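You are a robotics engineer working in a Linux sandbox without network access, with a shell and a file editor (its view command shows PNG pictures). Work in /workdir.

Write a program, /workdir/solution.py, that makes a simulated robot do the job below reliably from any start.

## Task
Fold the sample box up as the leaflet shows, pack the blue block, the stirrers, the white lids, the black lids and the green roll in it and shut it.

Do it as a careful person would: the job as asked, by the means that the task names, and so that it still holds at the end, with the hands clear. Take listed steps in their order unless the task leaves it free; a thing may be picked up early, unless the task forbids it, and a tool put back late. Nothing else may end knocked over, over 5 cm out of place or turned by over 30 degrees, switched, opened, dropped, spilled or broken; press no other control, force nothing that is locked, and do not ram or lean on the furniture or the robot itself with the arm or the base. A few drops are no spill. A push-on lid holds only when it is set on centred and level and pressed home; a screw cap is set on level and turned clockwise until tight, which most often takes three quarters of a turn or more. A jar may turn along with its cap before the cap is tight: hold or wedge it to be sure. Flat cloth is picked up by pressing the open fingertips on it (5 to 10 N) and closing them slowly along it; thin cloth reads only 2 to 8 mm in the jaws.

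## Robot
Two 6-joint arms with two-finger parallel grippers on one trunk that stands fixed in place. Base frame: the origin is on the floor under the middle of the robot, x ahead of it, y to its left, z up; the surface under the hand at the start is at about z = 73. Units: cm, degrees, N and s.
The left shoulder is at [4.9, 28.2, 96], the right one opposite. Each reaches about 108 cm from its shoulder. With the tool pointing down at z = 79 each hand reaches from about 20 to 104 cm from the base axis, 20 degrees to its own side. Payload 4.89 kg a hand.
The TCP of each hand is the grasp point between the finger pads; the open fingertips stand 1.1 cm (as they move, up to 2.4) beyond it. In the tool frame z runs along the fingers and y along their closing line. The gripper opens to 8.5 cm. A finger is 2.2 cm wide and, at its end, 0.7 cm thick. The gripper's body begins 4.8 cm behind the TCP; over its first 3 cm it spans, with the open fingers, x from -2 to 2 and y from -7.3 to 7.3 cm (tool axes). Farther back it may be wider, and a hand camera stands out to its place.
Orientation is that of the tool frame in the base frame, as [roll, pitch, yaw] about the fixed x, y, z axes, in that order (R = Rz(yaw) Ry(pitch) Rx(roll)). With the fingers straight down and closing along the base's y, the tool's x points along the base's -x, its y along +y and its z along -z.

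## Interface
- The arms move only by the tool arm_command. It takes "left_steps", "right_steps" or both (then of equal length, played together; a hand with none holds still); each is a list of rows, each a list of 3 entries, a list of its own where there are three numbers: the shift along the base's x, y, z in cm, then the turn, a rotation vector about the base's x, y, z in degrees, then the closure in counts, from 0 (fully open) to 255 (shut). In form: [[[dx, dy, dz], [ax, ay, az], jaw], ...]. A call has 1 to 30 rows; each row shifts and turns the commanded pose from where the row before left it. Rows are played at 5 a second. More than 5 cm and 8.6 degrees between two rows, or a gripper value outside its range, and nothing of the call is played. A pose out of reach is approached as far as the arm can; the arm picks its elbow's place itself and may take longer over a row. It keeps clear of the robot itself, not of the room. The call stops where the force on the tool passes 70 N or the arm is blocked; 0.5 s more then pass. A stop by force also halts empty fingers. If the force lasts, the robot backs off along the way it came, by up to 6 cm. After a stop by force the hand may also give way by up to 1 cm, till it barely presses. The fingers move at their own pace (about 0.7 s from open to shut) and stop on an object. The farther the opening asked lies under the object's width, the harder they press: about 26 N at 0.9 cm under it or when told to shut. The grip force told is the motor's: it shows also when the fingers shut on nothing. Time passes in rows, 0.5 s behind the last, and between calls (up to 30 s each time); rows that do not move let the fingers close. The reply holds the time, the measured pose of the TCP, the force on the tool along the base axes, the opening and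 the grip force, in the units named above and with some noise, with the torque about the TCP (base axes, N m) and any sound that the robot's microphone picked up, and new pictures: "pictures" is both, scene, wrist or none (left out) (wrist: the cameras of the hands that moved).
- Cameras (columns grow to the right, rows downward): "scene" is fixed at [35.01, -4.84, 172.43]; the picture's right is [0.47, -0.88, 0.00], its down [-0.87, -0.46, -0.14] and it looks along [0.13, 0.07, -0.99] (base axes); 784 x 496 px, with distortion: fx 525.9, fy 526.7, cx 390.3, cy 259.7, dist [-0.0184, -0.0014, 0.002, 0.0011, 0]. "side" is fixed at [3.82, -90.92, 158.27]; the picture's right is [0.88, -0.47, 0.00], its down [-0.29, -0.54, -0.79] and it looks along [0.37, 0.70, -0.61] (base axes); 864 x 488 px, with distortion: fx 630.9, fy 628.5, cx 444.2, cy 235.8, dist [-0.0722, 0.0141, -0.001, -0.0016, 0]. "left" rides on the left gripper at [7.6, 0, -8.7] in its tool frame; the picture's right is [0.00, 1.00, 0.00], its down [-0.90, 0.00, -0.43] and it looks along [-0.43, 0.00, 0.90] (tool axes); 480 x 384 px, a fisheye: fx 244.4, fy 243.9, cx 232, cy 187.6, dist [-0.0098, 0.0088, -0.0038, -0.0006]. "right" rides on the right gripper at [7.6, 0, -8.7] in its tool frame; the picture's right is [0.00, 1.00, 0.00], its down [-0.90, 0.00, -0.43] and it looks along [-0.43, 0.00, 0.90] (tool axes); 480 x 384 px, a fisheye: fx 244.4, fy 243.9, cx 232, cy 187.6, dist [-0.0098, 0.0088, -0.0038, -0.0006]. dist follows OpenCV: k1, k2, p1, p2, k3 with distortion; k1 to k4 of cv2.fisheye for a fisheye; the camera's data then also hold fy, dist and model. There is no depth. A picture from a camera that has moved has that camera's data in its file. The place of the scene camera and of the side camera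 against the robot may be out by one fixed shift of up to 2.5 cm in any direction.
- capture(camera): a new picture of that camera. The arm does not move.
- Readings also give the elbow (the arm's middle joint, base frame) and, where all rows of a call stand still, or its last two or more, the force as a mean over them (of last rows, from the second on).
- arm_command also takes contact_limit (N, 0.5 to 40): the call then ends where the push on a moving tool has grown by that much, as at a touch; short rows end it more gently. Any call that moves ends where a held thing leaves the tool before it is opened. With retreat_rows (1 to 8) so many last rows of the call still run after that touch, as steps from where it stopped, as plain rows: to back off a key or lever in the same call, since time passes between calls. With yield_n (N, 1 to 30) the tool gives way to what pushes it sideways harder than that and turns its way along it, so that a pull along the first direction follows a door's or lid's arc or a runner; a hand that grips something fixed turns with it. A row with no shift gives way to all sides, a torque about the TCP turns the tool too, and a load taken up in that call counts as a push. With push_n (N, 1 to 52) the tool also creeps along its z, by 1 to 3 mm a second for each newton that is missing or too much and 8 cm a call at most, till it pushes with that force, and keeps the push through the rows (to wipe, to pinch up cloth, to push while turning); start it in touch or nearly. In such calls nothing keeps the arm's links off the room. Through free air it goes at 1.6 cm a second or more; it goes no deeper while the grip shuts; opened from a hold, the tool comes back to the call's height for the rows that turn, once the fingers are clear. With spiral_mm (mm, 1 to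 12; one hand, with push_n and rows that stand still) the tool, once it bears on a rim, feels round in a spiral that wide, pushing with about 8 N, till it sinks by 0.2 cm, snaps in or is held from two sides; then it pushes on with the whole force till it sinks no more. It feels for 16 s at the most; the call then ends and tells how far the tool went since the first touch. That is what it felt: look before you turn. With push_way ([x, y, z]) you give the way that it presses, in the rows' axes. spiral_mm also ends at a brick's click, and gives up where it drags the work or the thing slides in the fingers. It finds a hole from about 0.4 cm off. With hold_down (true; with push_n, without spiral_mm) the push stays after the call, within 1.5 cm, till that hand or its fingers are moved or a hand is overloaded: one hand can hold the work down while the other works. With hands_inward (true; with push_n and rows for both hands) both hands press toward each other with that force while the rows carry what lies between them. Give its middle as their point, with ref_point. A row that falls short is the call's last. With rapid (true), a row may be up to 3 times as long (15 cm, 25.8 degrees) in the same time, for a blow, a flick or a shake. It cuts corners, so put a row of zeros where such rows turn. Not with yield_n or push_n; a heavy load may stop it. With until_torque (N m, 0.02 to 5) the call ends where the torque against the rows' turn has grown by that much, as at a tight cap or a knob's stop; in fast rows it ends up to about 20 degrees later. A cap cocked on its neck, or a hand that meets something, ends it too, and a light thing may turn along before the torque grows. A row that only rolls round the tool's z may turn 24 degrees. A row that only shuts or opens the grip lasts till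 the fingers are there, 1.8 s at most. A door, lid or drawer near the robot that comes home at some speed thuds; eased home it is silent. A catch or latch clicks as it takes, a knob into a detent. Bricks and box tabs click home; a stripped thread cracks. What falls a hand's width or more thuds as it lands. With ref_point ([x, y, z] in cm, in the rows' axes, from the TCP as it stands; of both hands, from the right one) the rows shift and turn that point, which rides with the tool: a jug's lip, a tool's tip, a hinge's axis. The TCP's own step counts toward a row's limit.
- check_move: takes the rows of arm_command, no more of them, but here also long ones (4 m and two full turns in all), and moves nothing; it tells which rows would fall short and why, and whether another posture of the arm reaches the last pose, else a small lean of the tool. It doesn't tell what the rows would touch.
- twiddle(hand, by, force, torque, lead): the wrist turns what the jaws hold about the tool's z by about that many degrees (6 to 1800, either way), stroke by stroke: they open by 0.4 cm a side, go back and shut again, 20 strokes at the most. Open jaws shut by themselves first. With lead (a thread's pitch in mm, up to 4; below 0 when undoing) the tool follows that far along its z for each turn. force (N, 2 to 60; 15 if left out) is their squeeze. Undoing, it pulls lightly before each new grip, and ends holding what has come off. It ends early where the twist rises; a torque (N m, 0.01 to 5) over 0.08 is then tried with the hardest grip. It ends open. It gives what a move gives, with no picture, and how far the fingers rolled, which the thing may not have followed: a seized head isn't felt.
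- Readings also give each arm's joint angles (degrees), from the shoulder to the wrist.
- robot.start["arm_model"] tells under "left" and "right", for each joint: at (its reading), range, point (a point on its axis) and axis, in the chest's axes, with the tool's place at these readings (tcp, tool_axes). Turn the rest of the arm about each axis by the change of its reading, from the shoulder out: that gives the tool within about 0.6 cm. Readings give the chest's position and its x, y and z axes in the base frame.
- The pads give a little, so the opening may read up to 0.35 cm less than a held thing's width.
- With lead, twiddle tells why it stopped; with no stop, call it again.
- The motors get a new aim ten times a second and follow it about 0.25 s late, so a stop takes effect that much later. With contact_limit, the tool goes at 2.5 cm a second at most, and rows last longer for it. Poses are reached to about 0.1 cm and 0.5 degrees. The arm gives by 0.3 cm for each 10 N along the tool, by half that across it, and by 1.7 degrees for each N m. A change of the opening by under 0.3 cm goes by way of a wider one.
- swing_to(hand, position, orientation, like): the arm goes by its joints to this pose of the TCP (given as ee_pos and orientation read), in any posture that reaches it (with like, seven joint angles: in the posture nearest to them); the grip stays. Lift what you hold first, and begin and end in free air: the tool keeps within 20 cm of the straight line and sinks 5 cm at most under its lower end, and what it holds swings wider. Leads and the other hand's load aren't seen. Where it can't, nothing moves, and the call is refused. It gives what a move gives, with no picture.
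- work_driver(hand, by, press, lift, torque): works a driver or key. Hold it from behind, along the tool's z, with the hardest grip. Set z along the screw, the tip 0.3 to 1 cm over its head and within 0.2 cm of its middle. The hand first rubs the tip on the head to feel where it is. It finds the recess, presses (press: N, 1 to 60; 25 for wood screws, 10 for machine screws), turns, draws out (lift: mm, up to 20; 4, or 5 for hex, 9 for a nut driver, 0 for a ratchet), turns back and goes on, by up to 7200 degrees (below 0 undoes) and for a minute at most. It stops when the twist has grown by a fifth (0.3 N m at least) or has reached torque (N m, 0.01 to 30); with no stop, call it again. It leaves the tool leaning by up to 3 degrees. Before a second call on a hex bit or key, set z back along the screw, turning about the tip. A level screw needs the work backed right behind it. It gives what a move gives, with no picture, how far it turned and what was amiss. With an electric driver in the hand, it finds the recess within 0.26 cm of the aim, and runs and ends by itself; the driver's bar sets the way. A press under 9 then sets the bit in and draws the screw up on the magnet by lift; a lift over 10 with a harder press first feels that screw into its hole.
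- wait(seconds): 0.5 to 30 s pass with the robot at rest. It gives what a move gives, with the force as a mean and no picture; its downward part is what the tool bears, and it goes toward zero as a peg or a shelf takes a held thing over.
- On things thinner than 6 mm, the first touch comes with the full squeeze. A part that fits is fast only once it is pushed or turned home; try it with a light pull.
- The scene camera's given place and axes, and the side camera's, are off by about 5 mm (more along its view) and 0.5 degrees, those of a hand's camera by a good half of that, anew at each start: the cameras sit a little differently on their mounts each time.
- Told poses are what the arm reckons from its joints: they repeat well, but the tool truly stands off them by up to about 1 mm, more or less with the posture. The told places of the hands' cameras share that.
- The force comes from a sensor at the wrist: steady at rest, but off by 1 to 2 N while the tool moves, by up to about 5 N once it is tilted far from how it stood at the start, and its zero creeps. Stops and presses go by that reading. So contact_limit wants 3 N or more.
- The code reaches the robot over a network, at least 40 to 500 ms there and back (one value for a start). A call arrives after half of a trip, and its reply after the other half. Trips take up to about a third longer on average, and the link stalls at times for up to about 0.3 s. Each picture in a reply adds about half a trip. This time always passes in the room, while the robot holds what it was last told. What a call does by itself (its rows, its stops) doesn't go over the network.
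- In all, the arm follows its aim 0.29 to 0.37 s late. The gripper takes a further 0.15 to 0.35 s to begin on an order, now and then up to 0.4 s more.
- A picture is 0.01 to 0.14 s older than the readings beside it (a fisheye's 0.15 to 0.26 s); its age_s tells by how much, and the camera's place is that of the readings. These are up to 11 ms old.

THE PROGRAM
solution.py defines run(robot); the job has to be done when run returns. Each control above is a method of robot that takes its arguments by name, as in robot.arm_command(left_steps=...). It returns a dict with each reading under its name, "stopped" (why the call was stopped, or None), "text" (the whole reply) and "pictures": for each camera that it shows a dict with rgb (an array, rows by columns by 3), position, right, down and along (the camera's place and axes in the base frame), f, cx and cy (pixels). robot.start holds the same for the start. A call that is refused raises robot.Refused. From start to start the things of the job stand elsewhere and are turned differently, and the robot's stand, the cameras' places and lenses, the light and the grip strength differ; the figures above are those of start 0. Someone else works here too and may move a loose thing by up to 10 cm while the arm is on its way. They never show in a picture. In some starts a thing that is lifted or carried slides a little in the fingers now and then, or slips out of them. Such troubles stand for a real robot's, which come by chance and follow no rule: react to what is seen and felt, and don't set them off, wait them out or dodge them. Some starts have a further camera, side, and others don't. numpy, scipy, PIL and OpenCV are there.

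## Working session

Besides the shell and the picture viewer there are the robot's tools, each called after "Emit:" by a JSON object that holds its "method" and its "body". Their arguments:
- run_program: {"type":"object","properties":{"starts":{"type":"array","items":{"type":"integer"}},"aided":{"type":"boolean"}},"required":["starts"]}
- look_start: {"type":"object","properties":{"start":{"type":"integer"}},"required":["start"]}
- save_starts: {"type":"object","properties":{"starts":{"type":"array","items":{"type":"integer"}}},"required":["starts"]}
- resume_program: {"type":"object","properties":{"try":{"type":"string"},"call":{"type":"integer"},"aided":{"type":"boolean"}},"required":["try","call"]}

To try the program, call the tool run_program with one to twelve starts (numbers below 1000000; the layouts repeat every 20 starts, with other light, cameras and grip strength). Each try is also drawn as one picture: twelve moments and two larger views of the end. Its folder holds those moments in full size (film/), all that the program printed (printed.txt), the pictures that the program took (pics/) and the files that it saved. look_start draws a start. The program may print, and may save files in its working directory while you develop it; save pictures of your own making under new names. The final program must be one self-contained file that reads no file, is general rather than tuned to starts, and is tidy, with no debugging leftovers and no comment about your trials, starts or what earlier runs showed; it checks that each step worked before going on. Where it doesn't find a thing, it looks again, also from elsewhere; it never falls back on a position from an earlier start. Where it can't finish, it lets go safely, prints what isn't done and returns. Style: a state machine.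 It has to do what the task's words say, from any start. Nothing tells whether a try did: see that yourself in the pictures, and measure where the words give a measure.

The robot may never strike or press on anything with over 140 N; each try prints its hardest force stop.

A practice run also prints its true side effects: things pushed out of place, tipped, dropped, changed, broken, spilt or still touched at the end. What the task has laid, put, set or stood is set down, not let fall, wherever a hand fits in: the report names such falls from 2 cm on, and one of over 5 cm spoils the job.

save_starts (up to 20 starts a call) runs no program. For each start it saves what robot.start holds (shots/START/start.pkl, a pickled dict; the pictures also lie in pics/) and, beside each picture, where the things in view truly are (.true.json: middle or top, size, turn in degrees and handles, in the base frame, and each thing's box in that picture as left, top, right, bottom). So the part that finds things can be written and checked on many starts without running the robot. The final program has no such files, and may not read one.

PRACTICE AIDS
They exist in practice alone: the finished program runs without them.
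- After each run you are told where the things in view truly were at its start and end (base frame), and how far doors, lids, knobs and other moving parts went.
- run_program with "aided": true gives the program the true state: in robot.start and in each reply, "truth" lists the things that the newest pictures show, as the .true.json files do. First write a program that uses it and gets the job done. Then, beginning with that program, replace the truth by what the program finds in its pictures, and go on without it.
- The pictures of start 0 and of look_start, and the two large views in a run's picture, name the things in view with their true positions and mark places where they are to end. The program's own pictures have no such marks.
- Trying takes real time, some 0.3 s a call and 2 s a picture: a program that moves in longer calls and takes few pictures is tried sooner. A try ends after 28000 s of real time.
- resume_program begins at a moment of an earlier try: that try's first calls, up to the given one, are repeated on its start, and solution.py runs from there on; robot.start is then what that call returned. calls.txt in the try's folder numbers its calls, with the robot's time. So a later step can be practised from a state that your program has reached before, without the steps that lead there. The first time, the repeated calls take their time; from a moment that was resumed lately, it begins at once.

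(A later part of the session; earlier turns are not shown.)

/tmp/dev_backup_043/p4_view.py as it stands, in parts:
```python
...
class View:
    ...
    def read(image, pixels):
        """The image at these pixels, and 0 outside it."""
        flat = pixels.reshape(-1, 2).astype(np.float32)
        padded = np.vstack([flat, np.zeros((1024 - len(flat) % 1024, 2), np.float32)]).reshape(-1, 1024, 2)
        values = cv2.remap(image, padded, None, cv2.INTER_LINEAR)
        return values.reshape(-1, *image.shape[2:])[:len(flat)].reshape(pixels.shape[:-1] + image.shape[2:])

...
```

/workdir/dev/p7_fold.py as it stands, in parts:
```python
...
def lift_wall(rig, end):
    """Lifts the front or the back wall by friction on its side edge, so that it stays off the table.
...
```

```bash
cd /workdir; cat dev/p9_job.py; cat dev/p8_pack.py
```

```text
ATTEMPTS = 5
SURVEY_PLACES = ((50, 19), (40, 12), (58, 24))
LOCKED = {"left side": 90, "right side": 90, "left front ear": 90, "right front ear": 90, "wall top": 90, "inner wall": 90}

# A fold is done when its crease rests at `least` or more. `likely` are the angles to which the card springs back,
# `along` those that follow from it and `missed` those that are likely when it went wrong.
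# The hands need `zones` (least u, greatest u, half width) free of items, and room beyond the box's `end`;
# they look at the fold from `view`.
Fold = namedtuple("Fold", "name action arguments crease least likely along missed zones end view",
                  defaults=({}, {}, [], 0, TRAY_VIEW))
Pack = namedtuple("Pack", "name item view", defaults=(TRAY_VIEW,))


def packing_step(item):
    return Pack(f"pack the {item.name}", item)


def leaflet_plan(items):
    plan = []
    for side, name in ((-1, "right"), (1, "left")):
        plan.append(Fold(f"fold the {name} side up", fold_side, (side,), f"{name} side", 72, {f"{name} side": 82},
                         {f"{name} front ear": -32, f"{name} back ear": -32}, zones=[(-5.6, -3.8, 17.9), (3.8, 5.6, 17.9)]))
    for side, name in ((1, "left"), (-1, "right")):
        plan.append(Fold(f"fold the {name} front ear in", fold_ear, (side, -1), f"{name} front ear", 60,
                         {f"{name} front ear": 85}))
    plan.append(Fold("lift the front wall", lift_wall, (-1,), "front wall", 14, {"front wall": 25},
                     zones=[(-15.0, 0.0, 13.3)], end=-1))
    plan.append(Fold("roll the front wall over", roll_front, (), "front wall", 80, {"front wall": 90}, LOCKED,
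                     {"front wall": 45, "wall top": 40, "inner wall": 30}, zones=[(-21.3, 0.0, 9.9)]))
    for side, name in ((-1, "right"), (1, "left")):
        plan.append(Fold(f"fold the {name} back ear in", fold_ear, (side, 1), f"{name} back ear", 60,
                         {f"{name} back ear": 91}))
    plan.append(Fold("lift the back wall", lift_wall, (1,), "back wall", 6, {"back wall": 12},
                     zones=[(8.0, 31.0, 13.6)], end=1, view=LID_VIEW))
    plan.append(Fold("raise the back wall", raise_back, (), "back wall", 24, {"back wall": 33},
                     missed={"back wall": 16, "lid": 20}, zones=[(8.0, 35.0, 9.5)], view=LID_VIEW))
    for side, name in ((-1, "right"), (1, "left")):
        plan.append(Fold(f"fold the {name} wing up", fold_wing, (side,), f"{name} wing", 70, {f"{name} wing": 92},
                         zones=[(19.0, 22.6, 16.6)], view=LID_VIEW))
    plan.append(Fold("fold the lid's flap up", fold_lid_flap, (), "flap", 56, {"flap": 76},
                     zones=[(8.0, 35.0, 9.5)], view=LID_VIEW))
    plan += [packing_step(item) for item in items]
    plan.append(Fold("lift the lid", prop_lid, (), "back wall", 7, {"back wall": 10}, view=LID_VIEW))
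    plan.append(Fold("shut the lid", shut_lid, (), "lid", 87, {"lid": 93}, {"back wall": 87, "flap": 87},
                     {"back wall": 32, "lid": 30}, view=SIDE_VIEW))
    return plan


class State(Enum):
    SURVEY = auto()
    CHOOSE = auto()
    FIND_ITEM = auto()
    CLEAR_WAY = auto()
    MAKE_ROOM = auto()
    FOLD = auto()
    CHECK_FOLD = auto()
    PACK = auto()
    CHECK_PACK = auto()
    RECOVER = auto()
    FINISH = auto()
    END = auto()


class Job:
    """The state machine: each state is the method of its name and returns the next state."""

    def __init__(self, robot):
        self.refused = robot.Refused
        self.rig = Rig(robot)
        self.scene = self.rig.scene
        self.todo = leaflet_plan(self.scene.items)
        self.packed = []
        self.tries = Counter()
        self.unchecked = None
        self.set_in = False

    @property
    def step(self):
        return self.todo[0]

    def run(self):
        state = State.SURVEY
        while state is not State.END:
            try:
                state = getattr(self, state.name.lower())()
            except (Failed, self.refused) as trouble:
                print(f"{state.name}: {trouble}")
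                state = State.END if state is State.FINISH else State.RECOVER
        for step in self.todo:
            print(f"Not done: {step.name}")
        if not self.todo:
            print("The box is folded, packed and shut.")

    def may_try(self, what, times=ATTEMPTS):
        """Counts one more try of something in the present step."""
        self.tries[self.step.name, what] += 1
        return self.tries[self.step.name, what] <= times

    def shapes(self):
        """The creases' angles as they may be now."""
        angles = self.scene.angles
        if self.unchecked is not State.CHECK_FOLD:
            return [angles]
        shapes = [{**angles, **self.step.likely, **self.step.along}, angles]
        return shapes + [{**angles, **self.step.missed}] if self.step.missed else shapes

    def zones(self):
        return [zone for step in self.todo if isinstance(step, Fold) for zone in step.zones]

    def in_the_way(self):
        """The items that stand where the hands will fold, and for which there is another place."""
        scene, zones = self.scene, self.zones()
        return [item for item in scene.items if item.pose is not None and in_zones(*scene.local_outline(item, 0.2), zones)
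                and free_place(scene, item, zones) is not None]

    def shift_needed(self):
        step = self.step
        return shift_for_item(self.rig, step.item) if isinstance(step, Pack) else shift_for_end(self.rig, step.end)

    def survey(self):
        """Finds the box from high above; the first time it also shows how the cameras sit on their mounts."""
        scene, first = self.scene, self.scene.pose is None
        for place in SURVEY_PLACES:
            self.rig.overlook(*place)
            if scene.find_box(self.shapes()):
                break
        else:
            raise Failed("the box is out of sight")
        if first:
            self.rig.look(5, 13, 0, self.rig.toward_robot)
            scene.pose = fit_box(scene.wide_views + scene.views, {}, scene.pose, LOOSE, calibrate=True).pose
            scene.views = scene.wide_views
        for item in scene.items:
            if item not in self.packed and not scene.follow_item(item):
                item.pose = None
                scene.follow_item(item)
        return self.unchecked or State.CHOOSE

    def choose(self):
        if not self.todo:
            return State.FINISH
        state = State.PACK if isinstance(self.step, Pack) else State.FOLD
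        if state is State.PACK and self.step.item.pose is None:
            state = State.FIND_ITEM
        elif self.in_the_way() and self.may_try(State.CLEAR_WAY):
            return State.CLEAR_WAY
        elif np.linalg.norm(self.shift_needed()) > 0.4 and self.may_try(State.MAKE_ROOM, 2):
            return State.MAKE_ROOM
        return state if self.may_try(state) else State.FINISH

    def find_item(self):
        """Looks for the item in the box, then from several places high above."""
        self.rig.look_inside(self.rig.front_side)
        if not self.scene.spot_inside(self.step.item):
            for place in SURVEY_PLACES:
                self.rig.overlook(*place)
                if self.scene.follow_item(self.step.item):
                    break
        return State.CHOOSE

    def look_round(self):
        self.rig.look(*self.step.view)
        self.scene.follow_box(self.shapes())
        for item in self.scene.items:
            if item not in self.packed:
                self.scene.follow_item(item)

    def clear_way(self):
        carrier = Carrier(self.rig, self.in_the_way()[0])
        carrier.approach()
        place = free_place(self.scene, carrier.item, self.zones())
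        if place is not None:
            carrier.put_aside(place)
        self.look_round()
        return State.CHOOSE

    def make_room(self):
        slide_box(self.rig, self.shift_needed())
        self.look_round()
        return State.CHOOSE

    def fold(self):
        self.unchecked = State.CHECK_FOLD
        self.step.action(self.rig, *self.step.arguments)
        return State.CHECK_FOLD

    def check_fold(self):
        scene, step = self.scene, self.step
        self.look_round()
        done, *others = self.shapes()
        self.unchecked = None
        scene.read_creases(done, step.likely)
        if scene.angles[step.crease] >= step.least:
            self.todo.pop(0)
        else:
            scene.read_creases(scene.best_fit([scene.angles, *others]).angles, step.missed or step.likely)
            print(f"CHECK_FOLD: the {step.crease} rests at {scene.angles[step.crease]:.0f} degrees")
        return State.CHOOSE

    def pack(self):
        self.unchecked, self.set_in = State.CHECK_PACK, False
        carrier = Carrier(self.rig, self.step.item)
        carrier.approach()
        carrier.put_into_slot()
        self.set_in = True
        return State.CHECK_PACK

    def check_pack(self):
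        """The newest item has to be set in at its slot, or after some tries anywhere inside; the others have to be inside."""
        scene, item = self.scene, self.step.item
        self.look_round()
        self.rig.look_inside(self.rig.front_side)
        self.unchecked = None
        inside = [one for one in (*self.packed, item) if scene.spot_inside(one) and is_inside(scene, one)]
        tried = self.tries[self.step.name, State.PACK]
        if item in inside and (tried >= ATTEMPTS - 1 or self.set_in and is_at_slot(scene, item)):
            self.packed.append(self.todo.pop(0).item)
        else:
            print(f"CHECK_PACK: no {item.name} at the right place in the box")
        self.todo[:0] = [packing_step(one) for one in self.packed if one not in inside]
        self.packed = [one for one in self.packed if one in inside]
        return State.CHOOSE

    def recover(self):
        if not self.may_try(State.RECOVER, 2 * ATTEMPTS):
            return State.FINISH
        self.rig.withdraw()
        return State.SURVEY

    def finish(self):
        if self.todo:
            self.rig.withdraw()
        self.rig.overlook(look=False)
        return State.END


def run(robot):
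    Job(robot).run()


GRIP_Z = 0.5  # the fingertips above the foot of a held item
CARRY_LOW = 2.6
CARRY_HIGH = 5.6
FREE_FLOOR = np.array([[-6.4, -9.0], [7.1, 9.0]])  # clear of where the flap and the wings come down
WITHIN_WALLS = np.array([[-6.8, -9.5], [7.2, 9.5]])
BOX_ZONE = (-14.0, 33.0, 14.5)  # nothing is set aside so near to the box
Grip = namedtuple("Grip", "heading lean gap")


def clearance(points, tcp, axes, width):
    """The least distance of the points from the gripper and its camera; below 0 within them."""
    camera = np.array([[2, -2.6, -12], [10, 2.6, -6.5]])
    return min(block_distance((points - tcp) @ axes, block).min() for block in gripper_blocks(width) + [camera])


def is_inside(scene, item):
    return item.pose is not None and block_distance(scene.local_outline(item).T, FREE_FLOOR).max() < 0.3


def is_at_slot(scene, item):
    shift = scene.box.to_local([*item.pose[:2], 0])[:2] - item.slot[:2]
    turned = 0 if item.round else scene.pose[2] + item.slot[2] - item.pose[2]
    return np.linalg.norm(shift) + abs(sin(turned)) * item.length / 4 < 1.0


def free_slot(scene, item):
    """The pose near the item's slot at which it and the fingers keep clear of the walls and of what is packed."""
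    def hand(spots):
        return [[x, sign * (item.width / 2 + y), 0] for x, y in spots for sign in (1, -1)]

    poses = pose_grid(item.slot, 1.2, 0.15, 18 if item.round else 6, 6)
    body = placed(item.outline()[0], poses)
    fingers = placed(hand(itertools.product((-PAD_HALF, 0, PAD_HALF), (0, 1.1))), poses)
    knuckles = placed(hand([(-1.35, 2.65), (1.35, 2.65)]), poses)
    gaps = [-block_distance(body[..., :2], FREE_FLOOR), -block_distance(knuckles[..., :2], WITHIN_WALLS)]
    points = scene.box.to_base(np.hstack([body, fingers]))
    gaps += [other.distance_from(points) for other in scene.others(item)]
    room = np.minimum(np.hstack(gaps).min(1), 0.5)
    return poses[np.argmax(room - 0.3 * np.linalg.norm((poses - item.slot) * [1, 1, 0.03], axis=1))]


class Carrier:
    """Takes one item up across its width and sets it down elsewhere. A hand's pose is its x, y and camera heading."""

    def __init__(self, rig, item):
        self.rig, self.scene, self.arms, self.item = rig, rig.scene, rig.arms, item
        self.side = 1 if self.scene.box.to_local([*item.pose[:2], 0])[1] > 0 else -1
        self.hand = rig.hand(self.side)
        self.lean = 0.0
        self.squeeze = item.width - 1.0

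    def frame(self, pose):
        return Frame(*pose[:2], self.scene.level, pose[2])

    def way(self, foot, width, step=4.0, rest=0, back=0.0):
        """The waypoint, in the hand's own level frame, at which the item's foot is at this height."""
        return Way([-back, 0, foot + GRIP_Z], facing(0, self.lean), width, step, rest=rest)

    def go(self, pose, *ways, **options):
        self.rig.play(self.frame(pose), {self.hand: list(ways)}, **options)

    def foot(self):
        return self.arms.tip(self.hand)[2] - self.scene.level - GRIP_Z

    def holds(self):
        return abs(self.arms.opening(self.hand) - self.item.width + 0.05) < 0.6

    def check_hold(self):
        if not self.holds():
            raise Failed(f"the hand has no hold on the {self.item.name}")

    def strain(self, pose, way):
        """How awkward a pose is for the arm."""
        frame = self.frame(pose)
        tcp, axes = frame.to_base(way.tcp), frame.axes @ way.axes
        return abs(self.arms.roll(self.hand, tcp, axes)) / 300 + 10 * abs(self.arms.eased(self.hand, tcp, axes) - axes).max()

    def rate_grips(self):
        """For each grip, the room round the fingers and its cost."""
        item, scene = self.item, self.scene
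        obstacles, level = scene.obstacles(item), scene.level_at(item.pose)
        headings = range(0, 360, 15) if item.round else (item.pose[2], item.pose[2] + 180)
        rooms, costs = {}, {}
        for grip in itertools.starmap(Grip, itertools.product(headings, (0, 9, -9), (2.4, 1.5, 0.9))):
            pose, width, self.lean = (*item.pose[:2], grip.heading), item.width + grip.gap, grip.lean
            frame, way = self.frame(pose), self.way(level, width)
            rooms[grip] = clearance(obstacles, frame.to_base(way.tcp), frame.axes @ way.axes, width)
            landing = frame.to_base([[x, sign * (width / 2 + 0.6), 1.0] for x in (-1, 0, 1) for sign in (1, -1)])
            costs[grip] = (self.strain(pose, way) + abs(grip.lean) / 15 - 0.3 * grip.gap - 4 * min(rooms[grip], 0.5)
                           - 0.5 * scene.bare(landing, scene.views).mean())
        return rooms, costs

    def choose_grip(self):
        """The best of the grips that the arm can reach: its pose and opening."""
        item, level, costs = self.item, self.scene.level_at(self.item.pose), self.rate_grips()[1]
        for grip in sorted(costs, key=costs.get)[:12]:
            pose, self.lean = np.array([*item.pose[:2], grip.heading]), grip.lean
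            if self.arms.reaches(self.frame(pose), self.hand, [self.way(HIGH, OPEN), self.way(level, OPEN)]):
                return pose, item.width + grip.gap
        raise Failed(f"the hand can't reach the {item.name}")

    def approach(self):
        """Brings the camera over the item and looks at it until it stays where it was seen."""
        rig, item = self.rig, self.item
        rig.park(-self.side)
        for _ in range(3):
            pose = self.choose_grip()[0]
            self.go(pose, rig.above(self.hand, self.frame(pose)), self.way(HIGH, OPEN, 4.8, back=4.5),
                    self.way(8.5, OPEN, rest=2, back=4.5))
            self.scene.take([self.hand])
            if not self.scene.follow_item(item):
                item.pose = None
                raise Failed(f"no sight of the {item.name}")
            if np.linalg.norm(item.pose[:2] - pose[:2]) < 2.0:
                return
        raise Failed(f"something keeps moving the {item.name}")

    def take_up(self):
        level = self.scene.level_at(self.item.pose)
        pose, width = self.choose_grip()
        self.go(pose, self.way(8.5, width, rest=1), self.way(5.0 if level else 2.5, width, 2.5))
        self.go(pose, self.way(level, width), contact_limit=8)
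        if self.foot() > level + 0.4:
            raise Failed(f"the fingers met something beside the {self.item.name}")
        self.go(pose, self.way(level, self.squeeze, rest=4))
        self.check_hold()
        return pose

    def set_down(self, pose):
        """Lowers the item until it bears on what is under it, and lets go."""
        level, width = self.scene.level_at(pose), self.item.width + 0.7
        self.go(pose, self.way(level - 0.15, self.squeeze), carrying=True, contact_limit=10)
        self.check_hold()
        foot = max(self.foot(), level)
        if foot > level + 1.0:
            raise Failed(f"something lies under the {self.item.name}")
        self.go(pose, self.way(foot, width, rest=4), self.way(2.5, width, 1.2), self.way(8, width, 3.0))
        self.item.pose = np.array(pose)

    def carry(self, path):
        """Takes the held item along a path of (pose, height) and sets it down, or else back where it came from."""
        passed = []
        try:
            for pose, height in path:
                self.go(pose, self.way(height, self.squeeze, 2.5), carrying=True)
                self.check_hold()
                passed.append((pose, height))
            self.set_down(path[-1][0])
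        except Failed:
            if self.holds():
                self.rig.go(self.side, self.rig.rise(self.side, CARRY_HIGH + GRIP_Z), carrying=True)
                for pose, height in reversed(passed):
                    self.go(pose, self.way(height, self.squeeze, 2.5), carrying=True)
                self.set_down(path[0][0])
            raise

    def put_into_slot(self):
        """Carries the item low to the box's side, lifts it over the wall and sets it in."""
        item, box = self.item, self.scene.box
        item.slot = free_slot(self.scene, item)
        origin, place = self.take_up(), box.to_base([*item.slot[:2], 0])[:2]
        target = min([(*place, box.yaw + item.slot[2] + half_turn) for half_turn in (0, 180)],
                     key=lambda pose: self.strain(pose, self.way(0, OPEN)))
        u, v, _ = box.to_local([*origin[:2], 0])
        gate = box.to_base([np.clip(u, -5, 5), 17.5 * self.side, 0])[:2]
        if abs(v) > 14:
            path = [(origin, CARRY_LOW), ((*gate, origin[2]), CARRY_LOW), ((*gate, target[2]), CARRY_LOW),
                    ((*gate, target[2]), CARRY_HIGH)]
        else:
            path = [(origin, CARRY_HIGH)]
        self.carry(path + [(target, CARRY_HIGH)])

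    def put_aside(self, place):
        origin = self.take_up()
        self.carry([(origin, CARRY_LOW), ((*place, origin[2]), CARRY_LOW)])


def shift_for_item(rig, item):
    """How the box has to slide (u, v) before the fingers can get round an item that stands beside it."""
    middle = rig.scene.box.to_local([*item.pose[:2], 0])[:2]
    away = np.clip(middle, (-END_U, -SIDE_V), (FLAP_U, SIDE_V)) - middle
    cramped = 0 < np.linalg.norm(away) < 6 and max(Carrier(rig, item).rate_grips()[0].values()) < -0.1
    return 3 * away / np.linalg.norm(away) if cramped else np.zeros(2)


def in_zones(u, v, zones):
    """Whether an outline, along the last axis, reaches into one of the zones (least u, greatest u, half width)."""
    return sum(((low < u) & (u < high) & (abs(v) < half)).any(-1) for low, high, half in zones) > 0


def free_place(scene, item, zones):
    """The nearest bare place of the table, on the item's side of the box and outside the zones, or None."""
    poses = pose_grid(item.pose, 18, 1.0, 0, 1)
    u, v, _ = np.moveaxis(scene.box.to_local(placed(item.outline(1.0)[0], poses)), -1, 0)
    points = placed(np.vstack([item.outline(margin)[0] for margin in (-1.0, 0.5, 2.0)]), poses)
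    free = (item.distance_from(points) < 1.5) | scene.bare(points, scene.wide_views + scene.views)
    for other in scene.others(item):
        free &= other.distance_from(points) > 0
    free = (free.mean(-1) > 0.97) & ~in_zones(u, v, [*zones, BOX_ZONE]) & (poses[:, 0] > 28)
    free &= v.mean(-1) * scene.local_outline(item)[1].mean() > 0
    return min(poses[free, :2], key=lambda place: np.linalg.norm(place - item.pose[:2]), default=None)
```

```bash
cd /workdir; cat dev/p6_rig.py; cat dev/e16.py; cat dev/e15.py
```

```text
WORK_AREA = (50.0, 0.0, 0.0)
TRAY_VIEW, LID_VIEW, SIDE_VIEW = (5, 7.5, 0), (20, 7.5, 0), (0, 10, 25)  # the hands look from this u, v and lean
SURE_SHARE = 0.5  # so much of the box's outline has to be seen


class Scene:
    """What the hand cameras have shown: the box's pose and creases, and the items' poses."""

    def __init__(self, arms):
        self.arms = arms
        self.mounts = {hand: np.zeros(6) for hand in HANDS}
        self.table_tones = {}
        self.views, self.wide_views = [], []
        self.pose, self.level, self.angles = None, TABLE_Z, {}
        self.items = packing_list()

    @property
    def box(self):
        return Frame(*self.pose[:2], self.level, self.pose[2])

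    def take(self, hands=HANDS):
        grippers = [(*self.arms.pose(hand), self.arms.opening(hand)) for hand in HANDS]
        self.views = []
        for hand in hands:
            view = View(hand, self.arms.capture(hand), self.mounts[hand], grippers)
            if hand not in self.table_tones:
                self.table_tones[hand] = view.table_tone()
            self.views.append(view.classify(self.table_tones[hand]))

    def find_box(self, shapes):
        """Searches for the box in each of its possible shapes; returns whether it was found."""
        where = (WORK_AREA, 24, 180) if self.pose is None else (self.pose, 12, 40)
        fits = [fit_box(self.views, angles, search_box(self.views, angles, *where), LOOSE) for angles in shapes]
        fit = max(fits, key=lambda one: one.share)
        if fit.share >= SURE_SHARE:
            self.pose = fit.pose
        return fit.share >= SURE_SHARE

    def best_fit(self, shapes):
        return max((fit_box(self.views, angles, self.pose, TIGHT) for angles in shapes), key=lambda fit: fit.share)

    def follow_box(self, shapes):
        """Updates the box's pose from the newest views; returns how far it has moved."""
        before, fit = self.pose, self.best_fit(shapes)
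        if fit.share >= SURE_SHARE:
            self.pose = fit.pose
        elif not self.find_box(shapes):
            raise Failed("the box is out of sight")
        return np.linalg.norm((self.pose - before) * [1, 1, 0.2])

    def read_creases(self, angles, names):
        """Takes over the angles, with the named creases as near to them as the views allow."""
        for name in names:
            angles = {**angles, name: np.clip(angles.get(name, 0), *crease_range(self.views, angles, self.pose, name))}
        fitted = self.best_fit([angles]).angles
        self.angles = {**angles, **{name: fitted[name] for name in names}}

    def level_at(self, place):
        u, v, _ = self.box.to_local([*place[:2], 0])
        return CARD if abs(u) < END_U and abs(v) < SIDE_V else 0.0

    def others(self, item):
        return [other for other in self.items if other is not item and other.pose is not None]

    def spot(self, item, around, shift):
        """Looks for an item round a place and takes over its pose; returns whether it was seen."""
        taken = [other.pose[:2] for other in self.others(item) if other.width == item.width]
        found = [(*search_item(view, item, around, shift, self.level_at(around), taken), view) for view in self.views]
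        pose, match, view = max(found, key=lambda one: one[1] - 0.005 * np.linalg.norm(one[2].position[:2] - one[0][:2]))
        seen = match >= item.sure - (0.15 if shift < 4 else 0.0)
        if seen:
            item.pose = fit_item(view, item, pose, self.level_at(pose))
        return seen

    def follow_item(self, item, shift=12):
        if item.pose is not None and (self.spot(item, item.pose, 1.8) or self.spot(item, item.pose, shift)):
            return True
        return item.pose is None and self.spot(item, WORK_AREA, 42)

    def spot_inside(self, item):
        there = item.pose is not None and self.level_at(item.pose) and self.spot(item, item.pose, 1.8)
        return there or self.spot(item, self.pose, 8)

    def local_outline(self, item, margin=0.0):
        """The u and v of points round the item."""
        return self.box.to_local(placed(item.outline(margin)[0], item.pose)).T[:2]

    def bare(self, points, views):
        """Whether one of the views shows nothing but table or card at each of the points."""
        return np.max([view.vote("ground", points) for view in views], 0) > 0.2

    def blocked(self, points):
        """Whether the views that show each of the points all show something else than table or card there."""
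        votes = np.array([view.vote("ground", points) for view in self.wide_views + self.views])
        return (votes.max(0) <= 0.2) & (votes.min(0) < -0.2)

    def obstacles(self, item):
        """Points on the box's raised panels and on the other items."""
        points = [placed(panel.rim[panel.rim[:, 2] > 0.8], self.pose) for panel in folded(self.angles).values()]
        points += [placed(other.outline(0.0, other.height)[0], other.pose) for other in self.others(item)]
        return np.vstack(points + [[0, 0, 0]])


class Rig:
    """Both hands, moved in the box's frame. A hand goes by its side of the box: +1 is the left, seen from the front."""

    def __init__(self, robot):
        self.arms = Arms(robot)
        self.scene = Scene(self.arms)
        self.holder = None
        self.felt_table = False

    @property
    def toward_robot(self):
        """The heading along the box that points toward the robot."""
        return 180 if cos(self.scene.pose[2]) > 0 else 0

    @property
    def front_side(self):
        """The side of the hand that is nearer to the box's front; the other one works at the lid."""
        _, y, yaw = self.scene.pose
        leftward = FRONT_U * sin(yaw) - 0.4 * y * (cos(yaw) > 0)
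        return 1 if leftward * cos(yaw) > 0 else -1

    def hand(self, side):
        return "left" if side * cos(self.scene.pose[2]) > 0 else "right"

    def tip(self, side):
        return self.scene.box.to_local(self.arms.tip(self.hand(side)))

    def felt(self, side):
        return self.arms.force(self.hand(side)) @ self.scene.box.axes

    def play(self, frame, tracks, **options):
        """Moves the named hands. Only a touch that was asked for may end the move early."""
        if self.holder in tracks:
            self.arms.unpress(self.holder)
            self.holder = None
        stopped = self.arms.move(frame, tracks, **options)
        if stopped and ("contact_limit" not in options or "left the tool" in stopped):
            raise Failed(stopped)

    def move(self, tracks, **options):
        self.play(self.scene.box, {self.hand(side): ways for side, ways in tracks.items()}, **options)

    def go(self, side, *ways, **options):
        self.move({side: list(ways)}, **options)

    def press(self, side, newtons):
        self.arms.settle(self.hand(side))
        self.arms.press(self.hand(side), newtons)
        self.holder = self.hand(side)

    def above(self, hand, frame, height=HIGH, widen=0.0):
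        """The waypoint straight above a hand."""
        x, y, z = frame.to_local(self.arms.tip(hand))
        width = min(OPEN, self.arms.width[hand] + widen)
        return Way([x, y, max(z, height)], frame.axes.T @ self.arms.aim[hand][1], width, 3.0)

    def rise(self, side, height=HIGH):
        return self.above(self.hand(side), self.scene.box, height)

    def withdraw(self):
        """Loosens both grips and lifts both hands straight up."""
        table = Frame(0, 0, TABLE_Z, 0)
        for hand in HANDS:
            loose = self.above(hand, table, 0.0, widen=3.0)
            loose.rest = 4
            self.play(table, {hand: [loose, self.above(hand, table, widen=3.0)]})

    def overlook(self, x=50.0, y=19.0, look=True):
        """Takes both hands high over the work area."""
        table = Frame(0, 0, TABLE_Z, 0)
        self.play(table, {hand: [self.above(hand, table), Way([x, y * side, 34], facing(90 * side), OPEN, 4.8, rest=2)]
                          for hand, side in zip(HANDS, (1, -1))})
        if look:
            self.scene.take()
            self.scene.wide_views = self.scene.views

    def look(self, u, v, lean, heading=None):
        """Takes a picture with each hand from above its side of the box."""
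        axes = {side: facing(90 * side if heading is None else heading, lean) for side in (1, -1)}
        self.move({side: [self.rise(side), Way([u, v * side, HIGH], axes[side], OPEN, 4.8, rest=2)] for side in axes})
        self.scene.take()

    def park(self, side):
        self.go(side, self.rise(side), Way([0, 26 * side, HIGH + 3], facing(90 * side), OPEN, 4.8))

    def look_inside(self, side):
        """Takes a picture from close above the box's floor."""
        u, axes = 0.3 - 5 * cos(self.toward_robot), facing(self.toward_robot)
        self.park(-side)
        self.go(side, self.rise(side), Way([u, 0, HIGH], axes, OPEN, 4.8), Way([u, 0, 10], axes, OPEN, rest=2))
        self.scene.take([self.hand(side)])

    def confirm_box(self, side):
        """Looks with one hand whether the box still is where the other has taken hold of it."""
        self.scene.take([self.hand(side)])
        if self.scene.follow_box([self.scene.angles]) > 0.7:
            raise Failed("the box has moved")

    def pin(self, side, path, axes, newtons, worker):
        """One open hand comes down a path and presses on the box; the other goes above its work."""
        ways = [Way([u, v * side, z], axes, OPEN) for u, v, z in [(*path[0][:2], HIGH), *path]]
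        self.move({side: ways[:2], -side: [worker]})
        self.go(side, *ways[2:], contact_limit=15)
        if self.tip(side)[2] > 1.6:
            raise Failed("something lies under the holding hand")
        self.press(side, newtons)
        if not self.felt_table:
            self.scene.level += self.tip(side)[2] - 0.38
            self.felt_table = True

    def hold_floor(self, side, u, v, worker, newtons=26, axes=None):
        axes = facing(90 * side, 10) if axes is None else axes
        self.pin(side, [(u, v, 5.5), (u, v, CARD + 0.4)], axes, newtons, worker)
        self.confirm_box(-side)

    def hold_lid(self, side, worker):
        """Presses the lid flat with one finger and the floor with the other."""
        path = [(END_U + 8.3 * cos(a) - 4.6, 2.0, CARD + 0.3 + 8.3 * sin(a)) for a in (42, 28, 14, 0)]
        self.pin(side, path, facing(90 * side, 10), 45, worker)
        self.scene.angles = {**self.scene.angles, "back wall": 2, "lid": 0}
        self.confirm_box(-side)

    def hold_side(self, side, worker):
        """One hand pinches a side wall from above; the other goes above its work. Returns the pinch's waypoint."""
        def astride(z, width, step=4.0, rest=0):
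            return Way([-2.5, SIDE_V * side, z], facing(self.toward_robot), width, step, rest=rest)

        self.move({side: [astride(HIGH, OPEN), astride(6.5, 3.5)], -side: [worker]})
        self.go(side, astride(3.0, 3.5), contact_limit=8)
        if self.tip(side)[2] > 3.6:
            raise Failed("the holding hand met something")
        pinch = astride(3.0, 0, 0.8, rest=4)
        self.go(side, pinch)
        self.confirm_box(-side)
        return pinch

_set_down = Carrier.set_down
def set_down(self, pose):
    if self.scene.level_at(pose):
        keep = self.scene.views
        self.scene.take([self.rig.hand(-self.side)]); LOG('    CONFIRM'); self.scene.best_fit([self.scene.angles])
        self.scene.views = keep
    _set_down(self, pose)
Carrier.set_down = set_down

_go = Rig.go
def go(self, side, *ways, **options):
    if not DBG['tag'].startswith('FOLD lift the back') or len(ways) < 6: return _go(self, side, *ways, **options)
    _go(self, side, *ways[:-2], **options); SEE(self, self.hand(-side), self.hand(side))
    _go(self, side, *ways[-2:], **options)
Rig.go = go
```

```bash
cd /workdir; python3 - <<'E'
import re
new=open('dev/p7_fold.py').read(); old=open('/tmp/dev_backup_043/p7_fold.py').read()
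pat=re.compile(r'def lift_wall.*?(?=def roll_front)',re.S)
o=pat.search(old).group(0)
open('dev/p7_fold.py','w').write(pat.sub(lambda m:o,new))
E
diff -u /tmp/dev_backup_043/p7_fold.py dev/p7_fold.py; ls runs | tail -14; cat S; for r in runs/045_*; do echo $r; grep -A1 CONFIRM $r/printed.txt | grep fit | cut -c1-170; done
```

```text
--- /tmp/dev_backup_043/p7_fold.py	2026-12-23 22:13:38.082505104 +0000
+++ dev/p7_fold.py	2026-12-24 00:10:40.797138147 +0000
@@ -219,7 +219,7 @@
     elif end:
         for gap in np.arange(3.8, 0.7, -0.2):
             line = scene.box.to_base([[edge + end * gap, v, 0] for v in np.linspace(-7, 7, 15)])
-            if scene.bare(line, scene.views).mean() < 0.8:
+            if scene.blocked(line).mean() > 0.2:
                 lacking = 5.0 - gap
     return np.array([-end * lacking, 0.0])
 
044_start120
044_start129
045_start100
045_start109
045_start112
045_start113
045_start129
045_start141
045_start143
045_start145
045_start147
045_start154
045_start156
045_start158
#!/bin/bash
# S run from to : log between calls
d=/workdir/runs/$1
awk -v a=$2 -v b=$3 '{ if (match($0,/^  \[[0-9]+\]/)) n=substr($0,4,RLENGTH-4)+0; if (n>=a && n<=b) print }' $d/log.txt | sed -e 's/ (the readings are from after the stop)//; s/; the commanded pose is now the measured one//; s/ tilt0//; s/ w8.[45][0-9]//g; s/ stops so far: [0-9]*, the hardest at [0-9]* N//; s/the force on the tool changed by as much as was asked.*/TOUCH/; s/ RS=.. LS=.. RFE=90 LFE=90//' | grep -v "${4:-XXXX}" | cut -c1-200
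runs/045_start100
runs/045_start109
runs/045_start112
runs/045_start113
runs/045_start129
runs/045_start141
runs/045_start143
runs/045_start145
runs/045_start147
runs/045_start154
runs/045_start156
runs/045_start158
```

```bash
cd /workdir; for r in runs/045_*; do echo $r; grep -A2 CONFIRM $r/log.txt | grep -i fit | cut -c1-150; done
```

```text
runs/045_start100
    fit T [43.42 -5.75 -9.04] share 0.84 err [ 0.02  0.15 -0.04] BW=2 RW=92 LW=92 FLAP=70
    fit T [43.32 -5.74 -9.09] share 0.90 err [-0.08  0.16 -0.09] BW=3 RW=92 LW=92 FLAP=70
    fit T [43.36 -5.75 -9.24] share 0.91 err [-0.04  0.15 -0.24] BW=2 RW=92 LW=92 FLAP=70
    fit T [43.29 -5.72 -9.22] share 0.88 err [-0.11  0.18 -0.22] BW=2 RW=92 LW=92 FLAP=70
    fit T [43.36 -5.75 -9.13] share 0.94 err [-0.04  0.15 -0.13] BW=3 RW=92 LW=92 FLAP=70
runs/045_start109
    fit T [48.76 -2.75  2.74] share 0.71 err [ 0.06  0.05 -0.26] BW=3 RW=93 LW=92 FLAP=70
    fit T [48.62 -2.71  2.74] share 0.96 err [-0.08  0.09 -0.26] BW=3 RW=93 LW=92 FLAP=70
    fit T [48.67 -2.68  2.63] share 0.89 err [-0.03  0.12 -0.37] BW=2 RW=93 LW=92 FLAP=70
    fit T [48.62 -2.68  2.62] share 0.92 err [-0.08  0.12 -0.38] BW=3 RW=93 LW=92 FLAP=70
    fit T [48.67 -2.66  2.61] share 0.93 err [-0.03  0.14 -0.39] BW=2 RW=93 LW=92 FLAP=70
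runs/045_start112
    fit T [45.76  2.4  -5.91] share 0.90 err [-0.04 -0.1   0.09] BW=3 RW=92 LW=87 FLAP=73
    fit T [45.73  2.58 -5.92] share 0.76 err [-0.07  0.08  0.08] BW=3 RW=92 LW=87 FLAP=73
    fit T [45.73  2.54 -5.99] share 0.99 err [-0.07  0.04  0.01] BW=2 RW=92 LW=87 FLAP=73
    fit T [45.69  2.62 -5.94] share 0.97 err [-0.11  0.12  0.06] BW=3 RW=92 LW=87 FLAP=73
    fit T [45.72  2.52 -5.99] share 0.85 err [-0.08  0.02  0.01] BW=2 RW=92 LW=87 FLAP=73
runs/045_start113
    fit T [ 55.17   6.07 -29.26] share 0.69 err [ 0.07 -0.03 -0.26] BW=3 RW=91 LW=92 FLAP=74
    fit T [ 55.07   6.06 -29.27] share 0.81 err [-0.03 -0.04 -0.27] BW=3 RW=91 LW=92 FLAP=74
    fit T [ 55.1    6.09 -29.25] share 0.86 err [ 0.   -0.01 -0.25] BW=3 RW=91 LW=92 FLAP=74
    fit T [ 54.98   6.08 -29.25] share 0.90 err [-0.12 -0.02 -0.25] BW=3 RW=91 LW=92 FLAP=74
    fit T [ 55.04   6.13 -29.24] share 0.93 err [-0.06  0.03 -0.24] BW=3 RW=91 LW=92 FLAP=74
runs/045_start129
    fit T [48.47 -3.07  3.71] share 0.86 err [-0.13 -0.07 -0.29] BW=2 RW=92 LW=87 FLAP=76
    fit T [48.43 -3.03  3.66] share 0.91 err [-0.17 -0.03 -0.34] BW=2 RW=92 LW=87 FLAP=76
    fit T [48.43 -3.06  3.62] share 0.94 err [-0.17 -0.06 -0.38] BW=2 RW=92 LW=87 FLAP=76
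    fit T [48.41 -3.02  3.63] share 0.99 err [-0.19 -0.02 -0.37] BW=2 RW=92 LW=87 FLAP=76
    fit T [48.43 -3.05  3.56] share 0.71 err [-0.17 -0.05 -0.44] BW=3 RW=92 LW=87 FLAP=76
runs/045_start141
    fit T [38.52  1.29  0.15] share 0.63 err [ 0.02 -0.01  0.15] BW=2 RW=92 LW=92 FLAP=71
    fit T [38.46  1.42 -0.  ] share 0.94 err [-0.04  0.12 -0.  ] BW=2 RW=92 LW=92 FLAP=71
    fit T [38.49  1.36 -0.05] share 0.96 err [-0.01  0.06 -0.05] BW=2 RW=92 LW=92 FLAP=71
    fit T [38.47  1.44 -0.07] share 0.88 err [-0.03  0.14 -0.07] BW=3 RW=92 LW=92 FLAP=71
    fit T [38.5   1.4  -0.09] share 0.93 err [-0.    0.1  -0.09] BW=1 RW=92 LW=92 FLAP=71
runs/045_start143
    fit T [ 44.95  -5.17 -10.87] share 0.58 err [-0.05  0.03  0.13] BW=3 RW=92 LW=92 FLAP=71
    fit T [ 44.95  -5.09 -10.83] share 0.93 err [-0.05  0.11  0.17] BW=2 RW=92 LW=92 FLAP=71
    fit T [ 44.91  -5.13 -10.95] share 0.50 err [-0.09  0.07  0.05] BW=2 RW=92 LW=92 FLAP=71
    fit T [ 44.85  -5.03 -10.96] share 0.94 err [-0.15  0.17  0.04] BW=2 RW=92 LW=92 FLAP=71
    fit T [ 44.86  -5.14 -11.01] share 0.68 err [-0.14  0.06 -0.01] BW=3 RW=92 LW=92 FLAP=71
runs/045_start145
    fit T [54.26  2.89  9.32] share 0.78 err [-0.14 -0.01  0.32] BW=3 RW=92 LW=92 FLAP=71
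    fit T [54.21  2.94  9.41] share 0.96 err [-0.19  0.04  0.41] BW=3 RW=92 LW=92 FLAP=71
    fit T [54.19  2.96  9.22] share 0.99 err [-0.21  0.06  0.22] BW=2 RW=92 LW=92 FLAP=71
    fit T [54.2   2.96  9.22] share 0.92 err [-0.2   0.06  0.22] BW=2 RW=92 LW=92 FLAP=71
    fit T [54.19  2.99  9.09] share 0.79 err [-0.21  0.09  0.09] BW=2 RW=92 LW=92 FLAP=71
runs/045_start147
    fit T [  67.38   -0.26 -180.56] share 0.71 err [-0.02  0.04  0.44] BW=1 RW=92 LW=92 FLAP=72
    fit T [  67.59   -0.28 -180.79] share 0.95 err [0.19 0.02 0.21] BW=3 RW=92 LW=92 FLAP=72
    fit T [  67.61   -0.29 -180.66] share 0.91 err [0.21 0.01 0.34] BW=2 RW=92 LW=92 FLAP=72
    fit T [  67.65   -0.29 -180.71] share 0.96 err [0.25 0.01 0.29] BW=3 RW=92 LW=92 FLAP=72
    fit T [  67.6    -0.29 -180.66] share 0.78 err [0.2  0.01 0.34] BW=2 RW=92 LW=92 FLAP=72
runs/045_start154
    fit T [44.46  1.55 -1.52] share 0.88 err [-0.04 -0.15  0.48] BW=3 RW=93 LW=91 FLAP=72
    fit T [44.38  1.69 -1.47] share 0.99 err [-0.12 -0.01  0.53] BW=3 RW=93 LW=91 FLAP=72
    fit T [44.39  1.65 -1.58] share 0.89 err [-0.11 -0.05  0.42] BW=3 RW=93 LW=91 FLAP=72
    fit T [44.34  1.72 -1.5 ] share 0.96 err [-0.16  0.02  0.5 ] BW=3 RW=93 LW=91 FLAP=72
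    fit T [44.4   1.61 -1.5 ] share 0.78 err [-0.1  -0.09  0.5 ] BW=3 RW=93 LW=91 FLAP=72
runs/045_start156
runs/045_start158
    fit T [43.52 -3.73  5.01] share 0.79 err [ 0.12 -0.03  0.01] BW=2 RW=92 LW=92 FLAP=74
    fit T [43.46 -3.67  5.03] share 0.88 err [0.06 0.03 0.03] BW=3 RW=92 LW=92 FLAP=74
    fit T [43.46 -3.71  4.9 ] share 0.77 err [ 0.06 -0.01 -0.1 ] BW=2 RW=92 LW=92 FLAP=74
    fit T [43.45 -3.69  4.84] share 0.82 err [ 0.05  0.01 -0.16] BW=3 RW=92 LW=92 FLAP=74
    fit T [43.47 -3.66  4.8 ] share 0.90 err [ 0.07  0.04 -0.2 ] BW=2 RW=92 LW=92 FLAP=74
```

```bash
cd /workdir; grep -n "lift the back wall" runs/045_start156/log.txt | head; awk '/FOLD lift the back wall/{c++} c>=1 && c<=2' runs/045_start156/log.txt | cut -c1-220 | head -60
```

```text
194:== FOLD lift the back wall (after call 122, cpu 10)
209:== CHECK_FOLD lift the back wall (after call 135, cpu 10)
221:== FOLD lift the back wall (after call 138, cpu 11)
237:== CHECK_FOLD lift the back wall (after call 152, cpu 11)
249:== FOLD lift the back wall (after call 155, cpu 12)
264:== CHECK_FOLD lift the back wall (after call 168, cpu 12)
276:== FOLD lift the back wall (after call 171, cpu 13)
291:== CHECK_FOLD lift the back wall (after call 184, cpu 13)
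303:== CLEAR_WAY lift the back wall (after call 187, cpu 14)
313:== CLEAR_WAY lift the back wall (after call 194, cpu 15)
== FOLD lift the back wall (after call 122, cpu 10)
  [123] t=266.2 | L 12.02,11.97,15.89 F-0,0,0 w8.53 | R 2.42,-1.74,5.51 F-1,-0,-0 w8.53 
  [124] t=268.9 cl | R 2.41,-1.75,0.73 F-1,-1,-1 w8.53 
  [125] t=270.6 press | R 2.49,-1.71,0.35 F-9,0,45 w8.60 g3 
  [126] SEE left box[47.1, 10.3, 73.1] yaw27.0 tilt0 RS=89 LS=89 RFE=90 RBE=90 LBE=92 FW=89 WT=91 IW=88
    fit T [47.12 10.3  26.56] share 0.88 err [ 0.02  0.   -0.44] 
  [127] t=273.7 | L 11.85,11.47,8.93 F-0,0,-0 w0.00 g27 | r 50N 
  [128] t=274.9 | L 11.86,11.48,2.43 F0,0,0 w0.00 g27 | r 49N 
  [129] t=277.1 cl | L 11.88,11.46,-0.03 F1,0,5 w0.00 g28 | r 49N 
  [130] t=278.7 | L 11.94,10.60,-0.01 F2,19,5 w0.00 g24 | r 49N 
  [131] t=279.9 | L 11.98,10.55,-0.01 F5,21,5 w0.00 g24 | r 49N 
  [132] t=283.1 | L 10.00,9.78,3.38 F2,1,1 w0.00 g27 | r 48N 
  [133] SEE right box[47.3, 10.2, 73.1] yaw26.0 tilt0 RS=89 LS=89 RFE=90 RBE=90 LBE=92 FW=89 WT=91 IW=88
  [134] SEE left box[47.3, 10.2, 73.1] yaw26.0 tilt0 RS=89 LS=89 RFE=90 RBE=90 LBE=92 FW=89 WT=91 IW=88
  [135] t=285.1 | L 10.01,16.76,3.90 F0,-0,1 w0.00 g28 | r 48N 
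== CHECK_FOLD lift the back wall (after call 135, cpu 10)
  [136] t=289.2 | L 20.03,7.54,15.87 F-1,1,0 w8.53 | R 19.72,-7.46,15.47 F-0,-1,-1 w8.53 
  [137] SEE left box[47.3, 10.2, 73.1] yaw26.0 tilt0 RS=89 LS=89 RBE=90 LBE=92
  [138] SEE right box[47.3, 10.2, 73.1] yaw26.0 tilt0 RS=89 LS=89 RBE=90 LBE=92
    fit T [47.21 10.21 26.19] share 0.92 err [-0.09  0.01  0.19] BW=0
    fit T [47.24 10.23 26.18] share 0.92 err [-0.06  0.03  0.18] 
    crease BW 0..8
    fit T [47.22 10.22 26.16] share 0.92 err [-0.08  0.02  0.16] BW=0
    fit T [47.23 10.22 26.16] share 0.91 err [-0.07  0.02  0.16] BW=0
    fit T [47.25 10.23 26.15] share 0.91 err [-0.05  0.03  0.15] 
    crease BW 0..8
    fit T [47.23 10.22 26.16] share 0.92 err [-0.07  0.02  0.16] BW=0
```

```bash
cd /workdir; (cd dev && python3 smoke.py | tail -5); cat dev/p[0-9]_*.py > solution.py; python3 -m pyflakes solution.py 2>&1 | head; python3 -c "import solution; print('ok')"; diff /tmp/good_043.py solution.py; grep -n -i -E "truth|debug|trial|open\(|imwrite|pickle|start [0-9]" solution.py; wc -l solution.py; cp solution.py /tmp/cand_046.py
```

```text
The box is folded, packed and shut.
515.8 212 [38.63  1.12  0.72]
python3.13: No module named pyflakes
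ok
776a777,781
>     def blocked(self, points):
>         """Whether the views that show each of the points all show something else than table or card there."""
>         votes = np.array([view.vote("ground", points) for view in self.wide_views + self.views])
>         return (votes.max(0) <= 0.2) & (votes.min(0) < -0.2)
> 
1140c1145
<             if scene.bare(line, scene.views).mean() < 0.8:
---
>             if scene.blocked(line).mean() > 0.2:
1357c1362
< ATTEMPTS = 4
---
> ATTEMPTS = 5
615:        trial = dict(zip(mounts, values[3 + len(loose):].reshape(-1, 6)))
616:        return np.concatenate([((view.project(points[index] + offsets, trial.get(view.name)) - edges) * normals).sum(1)
636:    trials = np.arange(-40 if name.endswith("ear") else 0, 121, 2)
637:    scores = np.zeros(len(trials))
639:    for k, angle in enumerate(trials):
642:    likely = trials[scores >= scores.max() - 25 - 0.04 * np.ptp(scores)]
1599 solution.py
```

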